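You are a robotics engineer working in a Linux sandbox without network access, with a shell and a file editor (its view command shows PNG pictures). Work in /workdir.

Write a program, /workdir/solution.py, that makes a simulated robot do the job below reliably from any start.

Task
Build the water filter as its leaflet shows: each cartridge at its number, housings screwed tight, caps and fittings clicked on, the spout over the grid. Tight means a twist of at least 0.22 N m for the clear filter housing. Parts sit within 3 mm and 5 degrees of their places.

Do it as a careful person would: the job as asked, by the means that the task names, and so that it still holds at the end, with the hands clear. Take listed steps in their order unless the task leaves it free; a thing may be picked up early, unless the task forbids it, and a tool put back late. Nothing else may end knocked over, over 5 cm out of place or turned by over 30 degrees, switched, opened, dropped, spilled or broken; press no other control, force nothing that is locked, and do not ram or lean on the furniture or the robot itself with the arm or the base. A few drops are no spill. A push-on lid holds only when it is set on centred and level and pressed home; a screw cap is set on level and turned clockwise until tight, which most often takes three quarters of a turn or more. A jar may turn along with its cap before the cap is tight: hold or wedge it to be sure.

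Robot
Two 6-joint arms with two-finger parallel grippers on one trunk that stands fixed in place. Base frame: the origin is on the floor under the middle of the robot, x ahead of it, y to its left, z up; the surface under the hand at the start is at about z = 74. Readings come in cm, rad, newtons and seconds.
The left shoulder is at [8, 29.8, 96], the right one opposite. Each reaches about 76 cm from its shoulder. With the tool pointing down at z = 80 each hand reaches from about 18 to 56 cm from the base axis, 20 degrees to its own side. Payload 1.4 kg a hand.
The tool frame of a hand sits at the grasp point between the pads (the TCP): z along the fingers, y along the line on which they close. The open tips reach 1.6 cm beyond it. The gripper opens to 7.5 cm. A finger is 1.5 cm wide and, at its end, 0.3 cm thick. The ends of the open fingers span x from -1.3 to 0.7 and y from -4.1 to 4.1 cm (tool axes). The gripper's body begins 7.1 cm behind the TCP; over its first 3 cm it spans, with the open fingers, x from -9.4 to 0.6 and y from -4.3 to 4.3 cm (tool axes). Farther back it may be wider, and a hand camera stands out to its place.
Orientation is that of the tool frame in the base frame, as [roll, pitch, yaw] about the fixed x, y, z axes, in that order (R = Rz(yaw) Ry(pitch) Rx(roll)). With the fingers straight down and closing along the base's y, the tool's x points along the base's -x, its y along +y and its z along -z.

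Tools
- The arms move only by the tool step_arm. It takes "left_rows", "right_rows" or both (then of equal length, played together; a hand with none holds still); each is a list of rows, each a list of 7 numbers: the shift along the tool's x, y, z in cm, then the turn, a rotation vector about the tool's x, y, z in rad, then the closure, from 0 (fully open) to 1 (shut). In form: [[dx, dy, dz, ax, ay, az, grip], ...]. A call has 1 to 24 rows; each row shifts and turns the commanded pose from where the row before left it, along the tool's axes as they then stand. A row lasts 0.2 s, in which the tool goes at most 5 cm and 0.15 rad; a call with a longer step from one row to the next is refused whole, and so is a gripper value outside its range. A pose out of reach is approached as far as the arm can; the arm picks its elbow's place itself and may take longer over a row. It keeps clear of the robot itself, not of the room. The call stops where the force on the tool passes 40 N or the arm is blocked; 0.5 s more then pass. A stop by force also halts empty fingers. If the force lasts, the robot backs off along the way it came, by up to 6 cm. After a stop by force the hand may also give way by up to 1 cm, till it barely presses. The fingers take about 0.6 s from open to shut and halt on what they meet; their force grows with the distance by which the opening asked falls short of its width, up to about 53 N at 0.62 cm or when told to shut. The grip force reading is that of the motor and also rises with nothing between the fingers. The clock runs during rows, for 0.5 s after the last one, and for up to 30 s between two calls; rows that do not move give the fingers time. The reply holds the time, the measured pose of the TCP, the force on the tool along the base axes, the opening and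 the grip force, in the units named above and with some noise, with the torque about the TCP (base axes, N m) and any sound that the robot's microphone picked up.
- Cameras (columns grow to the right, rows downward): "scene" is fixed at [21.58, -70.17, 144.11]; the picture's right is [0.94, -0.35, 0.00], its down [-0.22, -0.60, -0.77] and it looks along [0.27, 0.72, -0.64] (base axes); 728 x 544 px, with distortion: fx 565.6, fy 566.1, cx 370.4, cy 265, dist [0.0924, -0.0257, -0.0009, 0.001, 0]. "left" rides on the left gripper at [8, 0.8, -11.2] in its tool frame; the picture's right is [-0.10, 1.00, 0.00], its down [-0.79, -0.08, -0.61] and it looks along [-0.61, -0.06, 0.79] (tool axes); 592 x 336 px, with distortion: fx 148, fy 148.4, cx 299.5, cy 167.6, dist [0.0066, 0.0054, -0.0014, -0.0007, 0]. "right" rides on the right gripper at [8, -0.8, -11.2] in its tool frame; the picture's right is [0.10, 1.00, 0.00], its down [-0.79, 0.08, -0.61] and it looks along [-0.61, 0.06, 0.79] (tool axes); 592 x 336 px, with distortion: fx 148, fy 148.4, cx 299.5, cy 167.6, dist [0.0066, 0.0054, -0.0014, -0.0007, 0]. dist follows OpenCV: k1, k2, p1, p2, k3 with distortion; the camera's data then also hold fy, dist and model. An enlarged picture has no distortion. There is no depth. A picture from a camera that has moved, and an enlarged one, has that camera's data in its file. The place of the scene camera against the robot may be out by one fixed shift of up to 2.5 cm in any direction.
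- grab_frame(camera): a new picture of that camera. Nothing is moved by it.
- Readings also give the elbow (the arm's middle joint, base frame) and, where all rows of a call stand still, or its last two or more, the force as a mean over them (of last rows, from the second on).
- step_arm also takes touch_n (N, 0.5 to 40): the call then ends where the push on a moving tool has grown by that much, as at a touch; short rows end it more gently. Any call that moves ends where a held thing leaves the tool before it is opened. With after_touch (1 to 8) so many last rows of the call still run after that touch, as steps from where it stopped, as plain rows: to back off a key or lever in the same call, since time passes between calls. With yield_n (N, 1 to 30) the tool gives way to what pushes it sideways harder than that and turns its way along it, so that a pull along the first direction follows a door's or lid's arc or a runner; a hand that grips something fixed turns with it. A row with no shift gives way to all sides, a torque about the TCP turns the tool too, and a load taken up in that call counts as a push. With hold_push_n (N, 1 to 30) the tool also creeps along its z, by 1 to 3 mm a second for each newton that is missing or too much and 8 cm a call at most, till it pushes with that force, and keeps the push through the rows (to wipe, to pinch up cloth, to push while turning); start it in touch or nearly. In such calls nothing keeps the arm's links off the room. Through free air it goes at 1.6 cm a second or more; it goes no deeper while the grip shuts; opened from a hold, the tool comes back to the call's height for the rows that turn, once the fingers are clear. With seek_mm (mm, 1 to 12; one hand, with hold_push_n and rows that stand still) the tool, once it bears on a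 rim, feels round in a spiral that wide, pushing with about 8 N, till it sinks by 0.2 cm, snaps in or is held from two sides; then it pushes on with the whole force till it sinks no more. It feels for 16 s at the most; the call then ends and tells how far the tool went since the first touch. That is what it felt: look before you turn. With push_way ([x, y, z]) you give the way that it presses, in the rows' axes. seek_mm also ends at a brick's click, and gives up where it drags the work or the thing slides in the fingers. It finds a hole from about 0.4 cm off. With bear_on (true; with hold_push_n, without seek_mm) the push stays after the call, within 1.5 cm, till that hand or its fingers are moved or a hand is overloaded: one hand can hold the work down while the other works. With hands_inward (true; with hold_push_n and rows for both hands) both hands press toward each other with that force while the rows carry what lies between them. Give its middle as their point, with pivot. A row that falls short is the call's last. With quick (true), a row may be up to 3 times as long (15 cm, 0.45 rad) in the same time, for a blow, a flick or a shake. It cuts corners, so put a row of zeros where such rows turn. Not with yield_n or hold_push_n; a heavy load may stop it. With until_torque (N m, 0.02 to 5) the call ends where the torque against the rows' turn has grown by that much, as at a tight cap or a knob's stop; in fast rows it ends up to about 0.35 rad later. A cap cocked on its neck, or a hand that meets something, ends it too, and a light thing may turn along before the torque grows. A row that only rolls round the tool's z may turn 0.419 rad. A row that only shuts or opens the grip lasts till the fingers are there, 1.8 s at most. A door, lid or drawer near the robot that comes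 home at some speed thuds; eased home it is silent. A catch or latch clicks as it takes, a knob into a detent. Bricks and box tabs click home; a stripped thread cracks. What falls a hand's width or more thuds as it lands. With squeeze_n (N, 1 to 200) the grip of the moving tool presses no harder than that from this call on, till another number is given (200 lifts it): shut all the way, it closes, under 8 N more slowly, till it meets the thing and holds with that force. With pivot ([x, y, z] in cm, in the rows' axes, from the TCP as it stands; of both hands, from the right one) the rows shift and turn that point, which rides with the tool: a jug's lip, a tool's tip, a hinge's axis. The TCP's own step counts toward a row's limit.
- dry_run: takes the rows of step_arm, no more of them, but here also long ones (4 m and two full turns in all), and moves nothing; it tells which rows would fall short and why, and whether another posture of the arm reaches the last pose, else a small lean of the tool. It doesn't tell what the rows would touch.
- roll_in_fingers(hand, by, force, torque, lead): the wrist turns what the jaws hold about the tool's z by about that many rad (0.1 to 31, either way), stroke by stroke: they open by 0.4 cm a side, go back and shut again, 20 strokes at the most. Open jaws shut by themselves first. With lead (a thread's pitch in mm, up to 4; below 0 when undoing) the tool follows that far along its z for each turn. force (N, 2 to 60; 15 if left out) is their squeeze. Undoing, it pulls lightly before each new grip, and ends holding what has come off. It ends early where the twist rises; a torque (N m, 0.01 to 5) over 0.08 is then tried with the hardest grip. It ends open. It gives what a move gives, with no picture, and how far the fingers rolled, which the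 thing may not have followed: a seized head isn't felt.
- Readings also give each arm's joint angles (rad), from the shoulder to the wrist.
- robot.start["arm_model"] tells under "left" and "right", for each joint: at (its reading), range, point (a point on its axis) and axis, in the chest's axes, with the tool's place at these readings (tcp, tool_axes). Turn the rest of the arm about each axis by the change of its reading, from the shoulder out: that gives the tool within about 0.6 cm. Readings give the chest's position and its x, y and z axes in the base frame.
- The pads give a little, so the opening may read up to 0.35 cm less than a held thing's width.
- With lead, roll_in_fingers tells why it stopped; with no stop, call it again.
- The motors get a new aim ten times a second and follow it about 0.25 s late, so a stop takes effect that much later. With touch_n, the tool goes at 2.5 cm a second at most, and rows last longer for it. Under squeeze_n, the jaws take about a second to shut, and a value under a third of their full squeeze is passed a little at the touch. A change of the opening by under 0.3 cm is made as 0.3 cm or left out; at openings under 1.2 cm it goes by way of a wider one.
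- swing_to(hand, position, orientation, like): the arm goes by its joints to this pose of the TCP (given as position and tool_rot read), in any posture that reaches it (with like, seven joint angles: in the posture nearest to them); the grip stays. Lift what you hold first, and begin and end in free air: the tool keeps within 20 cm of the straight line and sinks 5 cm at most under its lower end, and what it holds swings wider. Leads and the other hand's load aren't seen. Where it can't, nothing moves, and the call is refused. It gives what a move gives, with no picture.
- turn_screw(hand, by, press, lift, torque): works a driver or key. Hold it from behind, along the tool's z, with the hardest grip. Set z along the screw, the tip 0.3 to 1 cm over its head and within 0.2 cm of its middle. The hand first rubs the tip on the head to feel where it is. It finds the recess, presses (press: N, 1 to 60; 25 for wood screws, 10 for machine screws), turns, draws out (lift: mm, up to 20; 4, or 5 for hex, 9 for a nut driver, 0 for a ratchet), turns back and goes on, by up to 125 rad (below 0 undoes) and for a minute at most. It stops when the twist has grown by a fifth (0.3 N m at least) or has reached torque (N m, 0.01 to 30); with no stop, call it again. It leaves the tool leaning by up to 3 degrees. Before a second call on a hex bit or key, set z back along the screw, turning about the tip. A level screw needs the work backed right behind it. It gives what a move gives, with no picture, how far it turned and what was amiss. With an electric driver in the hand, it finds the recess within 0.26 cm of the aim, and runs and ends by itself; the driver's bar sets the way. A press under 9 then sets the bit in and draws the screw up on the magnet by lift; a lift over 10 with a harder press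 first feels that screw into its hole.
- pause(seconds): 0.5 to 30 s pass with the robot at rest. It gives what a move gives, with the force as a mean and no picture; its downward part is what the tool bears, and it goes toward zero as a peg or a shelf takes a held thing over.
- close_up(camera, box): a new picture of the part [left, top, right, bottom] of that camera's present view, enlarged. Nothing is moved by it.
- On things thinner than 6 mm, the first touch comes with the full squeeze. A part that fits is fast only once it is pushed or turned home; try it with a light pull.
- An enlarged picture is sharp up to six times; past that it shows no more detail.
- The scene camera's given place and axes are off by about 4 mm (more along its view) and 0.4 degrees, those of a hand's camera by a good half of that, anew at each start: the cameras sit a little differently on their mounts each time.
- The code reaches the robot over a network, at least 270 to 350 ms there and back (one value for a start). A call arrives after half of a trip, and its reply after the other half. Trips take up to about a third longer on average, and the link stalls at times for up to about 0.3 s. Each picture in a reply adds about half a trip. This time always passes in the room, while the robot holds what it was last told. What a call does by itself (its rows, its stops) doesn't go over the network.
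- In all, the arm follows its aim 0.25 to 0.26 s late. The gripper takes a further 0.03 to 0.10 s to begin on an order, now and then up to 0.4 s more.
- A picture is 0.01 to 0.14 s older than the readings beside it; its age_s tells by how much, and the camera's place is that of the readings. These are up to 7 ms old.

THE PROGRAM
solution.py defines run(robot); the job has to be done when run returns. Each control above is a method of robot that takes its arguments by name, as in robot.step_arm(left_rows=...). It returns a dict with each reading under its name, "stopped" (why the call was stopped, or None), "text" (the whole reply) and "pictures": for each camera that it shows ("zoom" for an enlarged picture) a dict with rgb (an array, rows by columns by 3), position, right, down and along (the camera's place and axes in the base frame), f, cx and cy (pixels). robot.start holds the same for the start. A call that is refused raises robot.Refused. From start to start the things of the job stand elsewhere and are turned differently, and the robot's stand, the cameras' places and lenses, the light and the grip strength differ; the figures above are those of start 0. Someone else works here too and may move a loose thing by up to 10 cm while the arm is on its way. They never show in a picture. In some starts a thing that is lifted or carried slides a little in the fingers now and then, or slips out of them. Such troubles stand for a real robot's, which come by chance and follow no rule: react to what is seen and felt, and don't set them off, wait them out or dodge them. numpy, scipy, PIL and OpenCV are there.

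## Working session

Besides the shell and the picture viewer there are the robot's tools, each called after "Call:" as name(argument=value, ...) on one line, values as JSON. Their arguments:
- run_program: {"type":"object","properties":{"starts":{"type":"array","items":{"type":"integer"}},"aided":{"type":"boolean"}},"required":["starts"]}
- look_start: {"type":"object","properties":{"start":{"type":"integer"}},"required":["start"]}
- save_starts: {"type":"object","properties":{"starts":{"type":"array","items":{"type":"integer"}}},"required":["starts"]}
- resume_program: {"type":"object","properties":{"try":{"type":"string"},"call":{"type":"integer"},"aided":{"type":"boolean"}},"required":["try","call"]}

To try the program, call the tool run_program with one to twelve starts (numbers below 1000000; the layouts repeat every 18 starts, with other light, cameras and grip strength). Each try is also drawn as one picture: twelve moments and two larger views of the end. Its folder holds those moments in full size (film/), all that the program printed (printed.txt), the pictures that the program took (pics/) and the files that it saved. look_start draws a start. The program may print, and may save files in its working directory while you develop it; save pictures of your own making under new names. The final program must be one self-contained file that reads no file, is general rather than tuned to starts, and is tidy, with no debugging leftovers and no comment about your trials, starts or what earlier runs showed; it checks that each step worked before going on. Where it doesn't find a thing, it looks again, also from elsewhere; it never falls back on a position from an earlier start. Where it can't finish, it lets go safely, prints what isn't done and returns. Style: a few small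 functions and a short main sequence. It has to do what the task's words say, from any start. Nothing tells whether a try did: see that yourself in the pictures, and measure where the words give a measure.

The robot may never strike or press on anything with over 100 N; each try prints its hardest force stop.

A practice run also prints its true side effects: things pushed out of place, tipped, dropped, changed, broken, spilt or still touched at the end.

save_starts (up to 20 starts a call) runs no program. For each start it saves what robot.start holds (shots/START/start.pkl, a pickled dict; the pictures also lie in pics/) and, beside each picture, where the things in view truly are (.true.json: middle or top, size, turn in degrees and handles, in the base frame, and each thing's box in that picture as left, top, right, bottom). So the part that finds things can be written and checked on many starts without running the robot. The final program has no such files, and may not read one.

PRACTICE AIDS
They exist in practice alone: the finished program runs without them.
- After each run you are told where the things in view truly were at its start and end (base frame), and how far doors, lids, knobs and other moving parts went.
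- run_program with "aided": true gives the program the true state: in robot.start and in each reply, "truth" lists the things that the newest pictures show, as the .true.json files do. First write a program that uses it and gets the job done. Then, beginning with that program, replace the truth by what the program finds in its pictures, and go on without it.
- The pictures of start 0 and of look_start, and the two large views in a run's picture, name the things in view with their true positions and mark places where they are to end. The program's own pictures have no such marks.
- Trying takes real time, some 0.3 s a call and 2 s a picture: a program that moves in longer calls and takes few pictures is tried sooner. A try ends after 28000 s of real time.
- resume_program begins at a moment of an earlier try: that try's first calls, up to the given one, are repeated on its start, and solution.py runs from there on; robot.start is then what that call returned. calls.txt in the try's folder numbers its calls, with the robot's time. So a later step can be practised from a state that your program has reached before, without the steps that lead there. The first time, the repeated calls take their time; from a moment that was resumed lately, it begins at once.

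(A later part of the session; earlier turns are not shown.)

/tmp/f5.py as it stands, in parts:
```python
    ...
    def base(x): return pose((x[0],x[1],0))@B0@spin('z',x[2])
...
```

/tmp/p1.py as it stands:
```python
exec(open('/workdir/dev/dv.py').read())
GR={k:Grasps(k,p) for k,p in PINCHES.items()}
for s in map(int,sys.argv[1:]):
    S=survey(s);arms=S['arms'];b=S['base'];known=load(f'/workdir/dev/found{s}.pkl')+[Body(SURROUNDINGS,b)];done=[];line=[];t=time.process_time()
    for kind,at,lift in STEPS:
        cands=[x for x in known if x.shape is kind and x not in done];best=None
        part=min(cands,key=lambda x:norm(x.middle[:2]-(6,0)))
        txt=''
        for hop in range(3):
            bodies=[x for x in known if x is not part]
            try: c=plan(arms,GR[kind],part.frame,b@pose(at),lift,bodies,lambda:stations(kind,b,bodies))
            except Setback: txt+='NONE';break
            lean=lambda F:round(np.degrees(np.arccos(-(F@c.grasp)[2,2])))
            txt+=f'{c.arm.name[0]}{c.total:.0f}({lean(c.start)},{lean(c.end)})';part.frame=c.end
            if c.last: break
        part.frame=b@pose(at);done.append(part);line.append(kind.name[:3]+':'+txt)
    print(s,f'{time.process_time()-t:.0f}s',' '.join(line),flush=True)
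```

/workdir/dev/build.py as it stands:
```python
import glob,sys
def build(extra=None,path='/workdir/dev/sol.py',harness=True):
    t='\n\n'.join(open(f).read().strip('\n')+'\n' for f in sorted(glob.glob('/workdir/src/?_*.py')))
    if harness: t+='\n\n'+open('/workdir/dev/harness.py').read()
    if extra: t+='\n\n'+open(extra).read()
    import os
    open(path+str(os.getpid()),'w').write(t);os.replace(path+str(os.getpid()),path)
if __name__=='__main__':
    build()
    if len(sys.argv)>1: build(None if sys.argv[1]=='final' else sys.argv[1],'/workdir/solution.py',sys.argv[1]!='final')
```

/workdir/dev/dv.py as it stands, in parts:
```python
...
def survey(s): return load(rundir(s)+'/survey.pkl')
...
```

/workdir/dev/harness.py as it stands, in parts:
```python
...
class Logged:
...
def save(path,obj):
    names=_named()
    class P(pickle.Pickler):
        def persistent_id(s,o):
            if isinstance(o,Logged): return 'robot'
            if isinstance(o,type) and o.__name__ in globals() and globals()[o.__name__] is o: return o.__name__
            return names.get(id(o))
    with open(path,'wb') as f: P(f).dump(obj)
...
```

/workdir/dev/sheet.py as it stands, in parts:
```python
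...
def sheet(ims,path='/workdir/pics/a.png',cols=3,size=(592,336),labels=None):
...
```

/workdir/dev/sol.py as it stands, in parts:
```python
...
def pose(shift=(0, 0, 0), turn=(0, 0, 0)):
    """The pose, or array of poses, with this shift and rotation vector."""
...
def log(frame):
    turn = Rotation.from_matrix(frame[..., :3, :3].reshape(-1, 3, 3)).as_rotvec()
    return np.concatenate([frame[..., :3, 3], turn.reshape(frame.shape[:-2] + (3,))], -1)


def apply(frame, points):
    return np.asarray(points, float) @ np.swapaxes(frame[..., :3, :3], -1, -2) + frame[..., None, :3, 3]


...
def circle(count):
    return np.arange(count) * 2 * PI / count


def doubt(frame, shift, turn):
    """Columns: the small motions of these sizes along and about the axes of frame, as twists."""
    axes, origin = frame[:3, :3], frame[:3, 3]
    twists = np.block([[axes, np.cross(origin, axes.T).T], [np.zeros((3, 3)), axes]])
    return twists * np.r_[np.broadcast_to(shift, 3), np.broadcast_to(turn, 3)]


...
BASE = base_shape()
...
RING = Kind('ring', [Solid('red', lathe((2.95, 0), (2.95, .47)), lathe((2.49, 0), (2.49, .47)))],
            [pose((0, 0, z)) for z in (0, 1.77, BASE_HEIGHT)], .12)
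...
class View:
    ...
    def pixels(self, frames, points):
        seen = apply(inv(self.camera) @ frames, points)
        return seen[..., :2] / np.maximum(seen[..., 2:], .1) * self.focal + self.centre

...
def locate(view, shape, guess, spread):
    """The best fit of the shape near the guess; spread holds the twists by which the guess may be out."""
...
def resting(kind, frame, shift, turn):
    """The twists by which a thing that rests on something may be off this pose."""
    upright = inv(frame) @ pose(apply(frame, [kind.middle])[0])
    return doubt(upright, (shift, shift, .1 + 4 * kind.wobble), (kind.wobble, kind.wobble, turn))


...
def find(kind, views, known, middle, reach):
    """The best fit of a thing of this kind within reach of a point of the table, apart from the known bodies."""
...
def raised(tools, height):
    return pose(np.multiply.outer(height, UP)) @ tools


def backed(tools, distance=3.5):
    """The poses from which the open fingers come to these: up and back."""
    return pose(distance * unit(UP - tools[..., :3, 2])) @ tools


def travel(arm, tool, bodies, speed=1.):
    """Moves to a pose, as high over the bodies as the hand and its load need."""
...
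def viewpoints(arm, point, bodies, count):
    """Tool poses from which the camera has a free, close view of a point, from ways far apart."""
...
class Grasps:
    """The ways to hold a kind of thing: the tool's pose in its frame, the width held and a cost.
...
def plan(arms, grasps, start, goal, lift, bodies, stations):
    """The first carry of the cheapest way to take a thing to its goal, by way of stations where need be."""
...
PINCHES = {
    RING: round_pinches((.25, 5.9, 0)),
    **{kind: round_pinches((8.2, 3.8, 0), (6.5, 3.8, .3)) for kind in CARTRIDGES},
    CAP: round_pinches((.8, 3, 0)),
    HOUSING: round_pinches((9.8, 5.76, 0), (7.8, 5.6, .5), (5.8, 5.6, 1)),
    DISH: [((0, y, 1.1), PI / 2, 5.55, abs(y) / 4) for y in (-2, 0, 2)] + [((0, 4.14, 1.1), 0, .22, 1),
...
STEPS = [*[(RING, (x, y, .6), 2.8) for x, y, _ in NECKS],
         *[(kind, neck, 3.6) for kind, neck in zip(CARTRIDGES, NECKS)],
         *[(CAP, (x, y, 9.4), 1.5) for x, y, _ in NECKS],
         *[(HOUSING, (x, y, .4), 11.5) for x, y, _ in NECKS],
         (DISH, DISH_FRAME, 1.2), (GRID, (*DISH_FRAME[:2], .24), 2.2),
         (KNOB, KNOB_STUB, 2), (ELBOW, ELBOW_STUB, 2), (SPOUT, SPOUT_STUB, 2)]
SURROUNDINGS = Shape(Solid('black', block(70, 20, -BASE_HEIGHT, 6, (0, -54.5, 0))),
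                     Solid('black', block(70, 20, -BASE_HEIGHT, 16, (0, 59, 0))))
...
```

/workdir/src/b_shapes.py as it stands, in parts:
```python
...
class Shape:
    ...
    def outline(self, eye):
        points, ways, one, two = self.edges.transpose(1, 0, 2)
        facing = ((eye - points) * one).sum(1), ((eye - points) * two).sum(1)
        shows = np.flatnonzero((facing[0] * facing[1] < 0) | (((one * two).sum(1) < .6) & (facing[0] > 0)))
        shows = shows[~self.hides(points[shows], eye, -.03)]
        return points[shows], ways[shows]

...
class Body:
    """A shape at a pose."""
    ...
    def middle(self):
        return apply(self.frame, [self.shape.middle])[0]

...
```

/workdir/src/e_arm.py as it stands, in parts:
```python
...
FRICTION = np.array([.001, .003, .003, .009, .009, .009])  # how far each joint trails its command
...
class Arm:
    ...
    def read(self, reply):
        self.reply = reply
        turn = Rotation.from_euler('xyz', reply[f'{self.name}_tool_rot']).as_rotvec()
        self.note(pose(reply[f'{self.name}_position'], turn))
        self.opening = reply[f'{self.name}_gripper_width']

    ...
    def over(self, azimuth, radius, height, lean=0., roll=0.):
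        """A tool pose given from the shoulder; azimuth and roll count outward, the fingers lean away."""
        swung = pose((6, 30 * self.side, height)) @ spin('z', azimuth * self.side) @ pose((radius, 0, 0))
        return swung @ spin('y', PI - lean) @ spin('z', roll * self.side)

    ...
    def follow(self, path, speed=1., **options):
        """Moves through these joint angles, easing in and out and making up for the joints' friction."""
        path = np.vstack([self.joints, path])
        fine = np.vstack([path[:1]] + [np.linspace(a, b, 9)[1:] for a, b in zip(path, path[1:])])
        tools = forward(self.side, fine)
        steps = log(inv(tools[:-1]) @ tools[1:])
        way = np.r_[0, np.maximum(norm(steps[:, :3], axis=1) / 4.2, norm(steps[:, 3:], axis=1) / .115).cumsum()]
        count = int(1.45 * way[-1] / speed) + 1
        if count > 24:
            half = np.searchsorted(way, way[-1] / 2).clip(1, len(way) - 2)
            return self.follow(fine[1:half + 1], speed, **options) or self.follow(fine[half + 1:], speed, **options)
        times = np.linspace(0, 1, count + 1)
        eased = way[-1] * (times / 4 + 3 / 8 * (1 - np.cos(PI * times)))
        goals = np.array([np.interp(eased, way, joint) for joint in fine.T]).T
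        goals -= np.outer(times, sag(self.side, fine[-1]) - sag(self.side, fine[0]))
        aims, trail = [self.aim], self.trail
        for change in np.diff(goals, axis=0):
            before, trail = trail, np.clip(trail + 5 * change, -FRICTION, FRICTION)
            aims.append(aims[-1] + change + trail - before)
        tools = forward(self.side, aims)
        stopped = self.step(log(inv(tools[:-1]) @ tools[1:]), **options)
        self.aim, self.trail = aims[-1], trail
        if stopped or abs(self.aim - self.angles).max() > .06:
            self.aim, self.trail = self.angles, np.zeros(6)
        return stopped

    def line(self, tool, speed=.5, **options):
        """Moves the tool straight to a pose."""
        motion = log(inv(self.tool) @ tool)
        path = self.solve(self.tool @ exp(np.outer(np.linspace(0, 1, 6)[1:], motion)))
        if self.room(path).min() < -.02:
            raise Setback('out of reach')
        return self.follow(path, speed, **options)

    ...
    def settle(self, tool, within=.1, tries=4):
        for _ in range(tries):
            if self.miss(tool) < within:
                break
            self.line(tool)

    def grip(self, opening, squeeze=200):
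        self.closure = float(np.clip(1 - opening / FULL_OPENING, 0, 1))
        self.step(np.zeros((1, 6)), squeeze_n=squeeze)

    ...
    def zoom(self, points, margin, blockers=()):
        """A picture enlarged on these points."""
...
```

```bash
cd /workdir
cp /tmp/p1.py /tmp/p2.py dev/
python - <<'E'
p='/workdir/src/e_arm.py';t=open(p).read()
t=t.replace("""        if stopped or abs(self.aim - self.angles).max() > .06:
            self.aim, self.trail = self.angles, np.zeros(6)
""","""        if stopped:
            self.aim, self.trail = self.angles, np.zeros(6)
""").replace("aims, trail = [self.aim], self.trail","aims, trail = [np.clip(self.aim, self.angles - FRICTION - .01, self.angles + FRICTION + .01)], self.trail")
t=t.replace("count = int(1.45 * way[-1] / speed) + 1","count = int(1.45 * way[-1] / speed) + 2")
open(p,'w').write(t)
E
cat > src/j_handling.py <<'E'
# ---------------------------------------------------------------- handling

class Bench:
    """The arms and all that is known about the table."""

    def __init__(self, arms, base, things):
        self.arms, self.base, self.things = arms, Body(BASE, base), things
        self.working = None

    def bodies(self, without=None):
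        return [self.base, Body(SURROUNDINGS, self.base.frame), *(body for body in self.things if body is not without)]

    def use(self, arm):
        """Gets the other arm out of the way."""
        if self.working not in (None, arm):
            travel(self.working, self.working.over(.7, 22, 102, .15), self.bodies())
        self.working = arm


def inspect(bench, part):
    """Finds the part's pose from two close views."""
    arm = min(bench.arms, key=lambda arm: abs(part.middle[1] - 30 * arm.side) - 8 * (arm is bench.working))
    bench.use(arm)
    views = []
    for tool in viewpoints(arm, part.middle, bench.bodies(part), 2):
        travel(arm, tool, bench.bodies())
        views.append(arm.zoom(apply(part.frame, part.shape.skin), 2))
    fit = find(part.shape, views, bench.bodies(part), part.middle[:2], part.shape.radius + 2)
    trace('inspect', fit, views, part.shape, part.frame)
    part.frame = fit.frame


def pick(bench, part, carry, squeeze):
    arm, kind = carry.arm, part.shape
    bench.use(arm)
    arm.grip(carry.width + 1.5)
    travel(arm, backed(carry.start @ carry.grasp), bench.bodies())
    view = arm.zoom(apply(carry.start, kind.skin), 1.2, bench.bodies(part))
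    fit = locate(view, kind, carry.start, resting(kind, carry.start, .25, .03))
    trace('hover', fit, [view], kind, carry.start)
    arm.line(fit.frame @ carry.grasp)
    arm.settle(fit.frame @ carry.grasp, .15, 2)
    arm.load = Body(kind, inv(arm.tool) @ fit.frame)
    arm.grip(0, squeeze)
    trace('gripped', arm.opening, carry.width, log(arm.load.frame @ carry.grasp))
    arm.line(raised(arm.tool, 3))


def look_at_load(arm, bodies, shift=.15, turn=.04):
    kind, guess = arm.load.shape, arm.tool @ arm.load.frame
    view = arm.zoom(apply(guess, kind.skin), 1, bodies)
    guess = arm.tool @ arm.load.frame
    fit = locate(view, kind, guess, doubt(inv(arm.load.frame) @ pose((0, 0, .8)), shift, turn))
    trace('load', fit, [view], kind, guess)
    arm.load.frame = inv(arm.tool) @ fit.frame


def look_at_base(bench, arm, point, without):
    load = [Body(arm.load.shape, arm.tool @ arm.load.frame)] if arm.load else []
    near = BASE.points[norm(apply(bench.base.frame, BASE.points) - point, axis=1) < 13]
    view = arm.zoom(apply(bench.base.frame, near), .5, [*load, *bench.bodies(without)[2:]])
    fit = locate(view, BASE, bench.base.frame, doubt(inv(bench.base.frame) @ arm.tool, .2, .008))
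    trace('base', fit, [view], BASE, bench.base.frame)
    return fit.frame


def aim(bench, part, carry, lift):
    """Brings the load to this height over its place; gives that place as the hand's camera sees it."""
    arm = carry.arm
    travel(arm, raised(carry.end, lift) @ inv(arm.load.frame), bench.bodies(part), .8)
    look_at_load(arm, bench.bodies(part))
    end = look_at_base(bench, arm, carry.end[:3, 3], part) @ inv(bench.base.frame) @ carry.end
    arm.settle(raised(end, lift) @ inv(arm.load.frame))
    return end


def release(arm, width):
    arm.grip(width + 1.2)
    arm.load = None
    arm.line(backed(arm.tool))
E
cat >> dev/harness.py <<'E'
SHOTS=[];LOG=[]
def say(*a):
    t=' '.join(str(np.round(x,2)) if isinstance(x,(float,np.ndarray,np.floating)) else str(x) for x in a);LOG.append(t)
    with open('trace.txt','a') as f: f.write(t+'\n')
def shot(view,items,label=''):
    im=view.rgb.copy()
    for shape,frame in items:
        P,n=view.outline(shape,frame)
        for u in view.pixels(frame,P): cv2.circle(im,tuple(int(a) for a in np.round(u*16)),14,(255,0,255),-1,cv2.LINE_AA,4)
    cv2.putText(im,f'{len(SHOTS)} {label}',(4,18),0,.6,(255,255,0),2);cv2.imwrite(f'shot{len(SHOTS):03d}.jpg',im[...,::-1]);SHOTS.append(label)
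def trace(tag,*a):
    if a and isinstance(a[0],Fit):
        fit,views,shape,guess=a;m=apply(guess,[shape.middle])[0];d=apply(fit.frame,[shape.middle])[0]-m
        say(f'  {tag} #{len(SHOTS)} {getattr(shape,"name","")} sup {fit.support:.2f} n {fit.found:.0f}',*([f'ov {fit.overlap:.2f}'] if hasattr(fit,'overlap') else []),'d',np.round(d*10,1),'mm tilt',np.degrees(np.arccos(np.clip(fit.frame[:3,2]@guess[:3,2],-1,1))).round(1))
        for v in views: shot(v,[(shape,fit.frame)],tag)
    else: say(' ',tag,*a)
def state(arm,goal=None):
    r=arm.reply;n=arm.name;s=[l for l in r['text'].split('\n') if not l.startswith(('left_','right_','chest','time_s','left joints','right joints'))]
    d=[] if goal is None else ['off',np.round((arm.tool@(arm.load.frame if arm.load else np.eye(4))-goal)[:3,3]*10,1)]
    say('   c',arm.robot.n,'t',r['time_s'],*d,'F',r[n+'_ft_force'],'Tz',r[n+'_ft_torque'][2],'w',arm.opening,r[n+'_finger_force'],'|',*s)
E
cat > dev/show.py <<'E'
import sys,cv2,glob
sys.path.insert(0,'/workdir/dev');from sheet import sheet
d=sorted(glob.glob(f'/workdir/runs/{sys.argv[1]}*'))[-1] if sys.argv[1]!='last' else sorted(glob.glob('/workdir/runs/*'))[-1]
ids=[]
for a in sys.argv[2].split(','): ids+=list(range(int(a.split('-')[0]),int(a.split('-')[-1])+1))
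w=int(sys.argv[3]) if len(sys.argv)>3 else 400
ims=[cv2.imread(f'{d}/shot{i:03d}.jpg') for i in ids];sheet([i[...,::-1] for i in ims if i is not None],cols=min(len(ims),1600//w),size=(w,int(w*.568)))
E
cat > dev/x3.py <<'E'
def begin(robot,s):
    d=f'/workdir/runs/{"009" if s in (0,1,2,4,5,6,7,8) else "010"}_start{s}'
    robot=Logged(robot);S=load(d+'/survey.pkl',robot);robot.n=S['call']
    return robot,Bench(S['arms'],S['base'],load(f'/workdir/dev/found{s}.pkl')[1:])
def run(robot):
    robot,bench=begin(robot,17);b=bench.base.frame
    GR=Grasps(RING,PINCHES[RING]);rings=[x for x in bench.things if x.shape is RING]
    for part,(kind,at,lift),sq in zip(rings,STEPS,(1,3,8)):
        say('ring',sq);inspect(bench,part)
        c=plan(bench.arms,GR,part.frame,b@pose(at),lift,bench.bodies(part),lambda:[]);arm=c.arm
        pick(bench,part,c,sq);state(arm)
        end=aim(bench,part,c,lift);state(arm,end)
        arm.line(raised(end,1.2)@inv(arm.load.frame));arm.settle(raised(end,1.2)@inv(arm.load.frame));state(arm,end)
        look_at_load(arm,bench.bodies(part))
        arm.line(end@inv(arm.load.frame),.3);state(arm,end)
        look_at_load(arm,bench.bodies(part))
        release(arm,c.width);state(arm)
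        part.frame=b@pose((*at[:2],0))
        v=arm.zoom(apply(part.frame,RING.skin),2,bench.bodies(part));trace('done',locate(v,RING,part.frame,doubt(np.eye(4),.2,.03)),[v],RING,part.frame)
    save('state.pkl',(bench,robot.n));print(robot.n)
E
cd dev; python build.py x3.py
```

```text
(no output)
```

Call:
resume_program(try="010_start17", call=72)

```text
start 17: the program ran to its end; ended at 310 s after 90 calls; force stops 4, the hardest at 49 N; side effects: none; picture: runs/011_start17/film.png
truly, at the start (base frame, cm): red seal ring middle [51.3, -27.7, 76.0], turned -84.0 degrees; white filter cartridge middle [30.6, 12.8, 79.1], turned 62.0 degrees; red seal ring middle [52.3, -36.0, 76.0], turned -84.0 degrees; black filter cartridge middle [47.6, 29.2, 79.1], turned -127.0 degrees; red seal ring middle [53.2, -44.4, 76.0], turned -84.0 degrees; orange filter cartridge middle [45.0, 11.4, 79.1], turned -93.0 degrees; grey drip dish middle [24.6, -13.5, 74.8], turned -80.0 degrees; steel drip grid middle [35.1, -46.0, 75.1], turned -180.0 degrees; blue end cap middle [23.0, -2.9, 74.7], turned 43.0 degrees; clear filter housing middle [53.2, 10.8, 79.8], turned -97.0 degrees; blue end cap middle [21.1, 10.8, 74.7], turned 50.0 degrees; clear filter housing middle [62.7, 18.9, 79.8], turned -98.0 degrees; blue end cap middle [25.9, 25.3, 74.7], turned 37.0 degrees; clear filter housing middle [44.0, 18.8, 79.8], turned -67.0 degrees; curved spout middle [34.1, -38.9, 75.8], turned -113.0 degrees; black flow knob middle [26.6, -26.0, 75.2], turned 154.0 degrees
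truly, at the end (base frame, cm): red seal ring middle [50.5, -27.7, 76.2], turned -78.0 degrees; white filter cartridge middle [30.6, 12.8, 79.1], turned 62.0 degrees; red seal ring middle [53.2, -12.9, 79.5], turned -56.0 degrees; black filter cartridge middle [47.6, 29.2, 79.1], turned -127.0 degrees; red seal ring middle [54.1, -44.3, 76.0], turned -87.0 degrees; orange filter cartridge middle [45.0, 11.4, 79.1], turned -93.0 degrees; grey drip dish middle [24.6, -13.5, 74.8], turned -80.0 degrees; steel drip grid middle [35.1, -46.0, 75.1], turned -180.0 degrees; blue end cap middle [23.0, -2.9, 74.7], turned 43.0 degrees; clear filter housing middle [53.2, 10.8, 79.8], turned -97.0 degrees; blue end cap middle [21.1, 10.8, 74.7], turned 50.0 degrees; clear filter housing middle [62.7, 18.9, 79.8], turned -98.0 degrees; blue end cap middle [25.9, 25.3, 74.7], turned 37.0 degrees; clear filter housing middle [44.0, 18.8, 79.8], turned -67.0 degrees; curved spout middle [34.1, -38.9, 75.8], turned -113.0 degrees; black flow knob middle [26.6, -26.0, 75.2], turned 154.0 degrees
162
```

```bash
cd /workdir; ls; ls dev runs src; wc -l src/*
```

```text
dev
pics
runs
shots
solution.py
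src
start0
dev:
__pycache__
b1.py
build.py
cal.pkl
cal2.pkl
dv.py
eng0.py
f1.py
f2.py
f5.sh
found0.pkl
found1.pkl
found10.pkl
found11.pkl
found12.pkl
found13.pkl
found14.pkl
found15.pkl
found16.pkl
found17.pkl
found2.pkl
found3.pkl
found4.pkl
found5.pkl
found6.pkl
found7.pkl
found8.pkl
found9.pkl
gauge.pkl
geo.py
harness.py
kin.py
p1.py
p2.py
sheet.py
show.py
sol.py
x1.py
x2.py
x3.py

runs:
002_start0
003_start0
004_start0
004_start1
004_start4
005_start0
005_start1
006_start1
006_start10
007_start0
007_start15
008_start0
008_start15
009_start0
009_start1
009_start2
009_start3
009_start4
009_start5
009_start6
009_start7
009_start8
010_start10
010_start11
010_start12
010_start13
010_start14
010_start15
010_start16
010_start17
010_start3
010_start9
011_start17

src:
a_geometry.py
b_shapes.py
c_parts.py
d_vision.py
e_arm.py
f_finding.py
g_calibration.py
h_planning.py
i_job.py
j_handling.py
  130 src/a_geometry.py
  134 src/b_shapes.py
  110 src/c_parts.py
  142 src/d_vision.py
  153 src/e_arm.py
   73 src/f_finding.py
  112 src/g_calibration.py
  153 src/h_planning.py
   41 src/i_job.py
   80 src/j_handling.py
 1128 total
```

```bash
cd /workdir; cat runs/011_start17/trace.txt | cut -c1-260 | head -120; cat dev/x3.py
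```

```text
ring 1
  inspect #0 ring sup 0.47 n 189 ov 0.66 d [ 1.6 -2.3 -2.5] mm tilt 3.9
  hover #2 ring sup 0.50 n 101 d [-1.7  1.6 -0.1] mm tilt 5.8
  gripped 4.26 5.9 [-0.1   0.02  0.   -0.   -0.    0.01]
   c 83 t 168.5 F [0.9, -0.3, -0.6] Tz 0.03 w 1.32 0.0 | stopped in row 4 (right hand): the held thing left the tool; the commanded pose is now the measured one
  load #3 ring sup 0.16 n 29 d [-6.7 -2.1 -4.7] mm tilt 6.4
  base #4  sup 0.66 n 472 d [-0.2  1.7 -0.4] mm tilt 0.5
   c 91 t 184.3 off [ 5.   3.8 33.8] F [-5.1, -4.0, -0.6] Tz -0.01 w 0.0 27.4 |
   c 96 t 191.0 off [-3.8 -3.3 12.5] F [-4.2, -2.2, 32.5] Tz -0.03 w 0.0 27.5 |
  load #5 ring sup 0.17 n 28 d [ 1.3 -5.1 -5.3] mm tilt 4.8
   c 98 t 193.9 off [ 0.3 -6.7 16. ] F [-4.4, -2.4, 12.7] Tz 0.01 w 0.0 27.4 | stops so far: 1, the hardest at 42 N stopped in row 6 (right hand): the force on the tool passed its limit at 42 N (the readings are from after the stop); the commanded pose is now 
  load #6 ring sup 0.20 n 39 d [-1.6 -1.3 -3. ] mm tilt 1.5
   c 101 t 197.9 F [0.3, 0.9, -1.7] Tz 0.05 w 7.06 0.0 | stops so far: 1, the hardest at 42 N
  done #7 ring sup 0.27 n 19 d [-0.6  1.2 -0.7] mm tilt 2.2
ring 3
  inspect #8 ring sup 0.58 n 234 ov 0.70 d [ 1.4  0.3 -1.7] mm tilt 5.1
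  hover #10 ring sup 0.57 n 112 d [-2.  -0.6  1. ] mm tilt 2.3
  gripped 3.82 5.9 [-0.26  0.19 -0.28 -0.   -0.01 -0.  ]
   c 114 t 223.9 F [4.5, -1.0, -1.1] Tz 0.0 w 3.13 2.3 | stops so far: 1, the hardest at 42 N
  load #11 ring sup 0.35 n 57 d [-0.9  2.  -5.7] mm tilt 4.8
  base #12  sup 0.69 n 798 d [-1.6  0.3 -0.3] mm tilt 0.5
   c 121 t 237.0 off [-1.6 -2.2 27.2] F [2.1, 1.2, 0.0] Tz 0.03 w 0.0 2.7 | stops so far: 1, the hardest at 42 N
   c 126 t 243.8 off [-2.3 -2.1 12.6] F [4.7, -1.2, 7.9] Tz 0.01 w 0.0 1.9 | stops so far: 1, the hardest at 42 N
  load #13 ring sup 0.30 n 50 d [-0.9  2.8 -0.2] mm tilt 4.1
   c 128 t 246.4 off [-2.6 -2.7  2.7] F [0.1, -3.2, 7.9] Tz 0.0 w 0.0 1.9 | stops so far: 1, the hardest at 42 N
  load #14 ring sup 0.25 n 31 d [2.1 1.3 0.8] mm tilt 5.0
   c 131 t 255.4 F [8.2, 1.6, -11.2] Tz 0.29 w 0.48 0.1 | stops so far: 1, the hardest at 42 N
  done #15 ring sup 0.12 n 10 d [0.1 0.1 0. ] mm tilt 0.3
ring 8
  inspect #16 ring sup 0.48 n 186 ov 0.62 d [-5.8 -0.8 -1.6] mm tilt 5.3
  hover #18 ring sup 0.46 n 89 d [ 0.1  1.  -2.1] mm tilt 2.8
  gripped 0.0 5.9 [-0.04  0.08  4.03  0.04 -0.01 -0.01]
   c 144 t 285.2 F [0.3, -0.1, -1.4] Tz -0.01 w 0.0 1.0 | stops so far: 4, the hardest at 49 N
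  load #19 ring sup 0.10 n 20 d [-0.5 -0.7 -0.1] mm tilt 0.4
  base #20  sup 0.12 n 146 d [-12.8   5.3  -5.3] mm tilt 1.4
   c 151 t 296.4 off [ 2.1  2.  29.5] F [-0.8, -0.4, -0.6] Tz -0.09 w 0.0 0.6 | stops so far: 4, the hardest at 49 N
   c 156 t 303.1 off [0.1 0.3 9.8] F [5.3, 2.6, -0.1] Tz 0.05 w 0.0 0.7 | stops so far: 4, the hardest at 49 N
  load #21 ring sup 0.10 n 16 d [-4.6 -0.1 -0.4] mm tilt 3.3
   c 158 t 305.5 off [-2.2  0.7  0.9] F [4.7, 2.1, -0.8] Tz -0.02 w 0.0 1.1 | stops so far: 4, the hardest at 49 N
  load #22 ring sup 0.12 n 17 d [-2.   2.4  0. ] mm tilt 2.2
   c 161 t 309.5 F [0.6, -0.2, -1.1] Tz 0.02 w 7.14 0.0 | stops so far: 4, the hardest at 49 N
  done #23 ring sup 0.12 n 14 d [4.1 3.  1.3] mm tilt 0.5
def begin(robot,s):
    d=f'/workdir/runs/{"009" if s in (0,1,2,4,5,6,7,8) else "010"}_start{s}'
    robot=Logged(robot);S=load(d+'/survey.pkl',robot);robot.n=S['call']
    return robot,Bench(S['arms'],S['base'],load(f'/workdir/dev/found{s}.pkl')[1:])
def run(robot):
    robot,bench=begin(robot,17);b=bench.base.frame
    GR=Grasps(RING,PINCHES[RING]);rings=[x for x in bench.things if x.shape is RING]
    for part,(kind,at,lift),sq in zip(rings,STEPS,(1,3,8)):
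        say('ring',sq);inspect(bench,part)
        c=plan(bench.arms,GR,part.frame,b@pose(at),lift,bench.bodies(part),lambda:[]);arm=c.arm
        pick(bench,part,c,sq);state(arm)
        end=aim(bench,part,c,lift);state(arm,end)
        arm.line(raised(end,1.2)@inv(arm.load.frame));arm.settle(raised(end,1.2)@inv(arm.load.frame));state(arm,end)
        look_at_load(arm,bench.bodies(part))
        arm.line(end@inv(arm.load.frame),.3);state(arm,end)
        look_at_load(arm,bench.bodies(part))
        release(arm,c.width);state(arm)
        part.frame=b@pose((*at[:2],0))
        v=arm.zoom(apply(part.frame,RING.skin),2,bench.bodies(part));trace('done',locate(v,RING,part.frame,doubt(np.eye(4),.2,.03)),[v],RING,part.frame)
    save('state.pkl',(bench,robot.n));print(robot.n)
```

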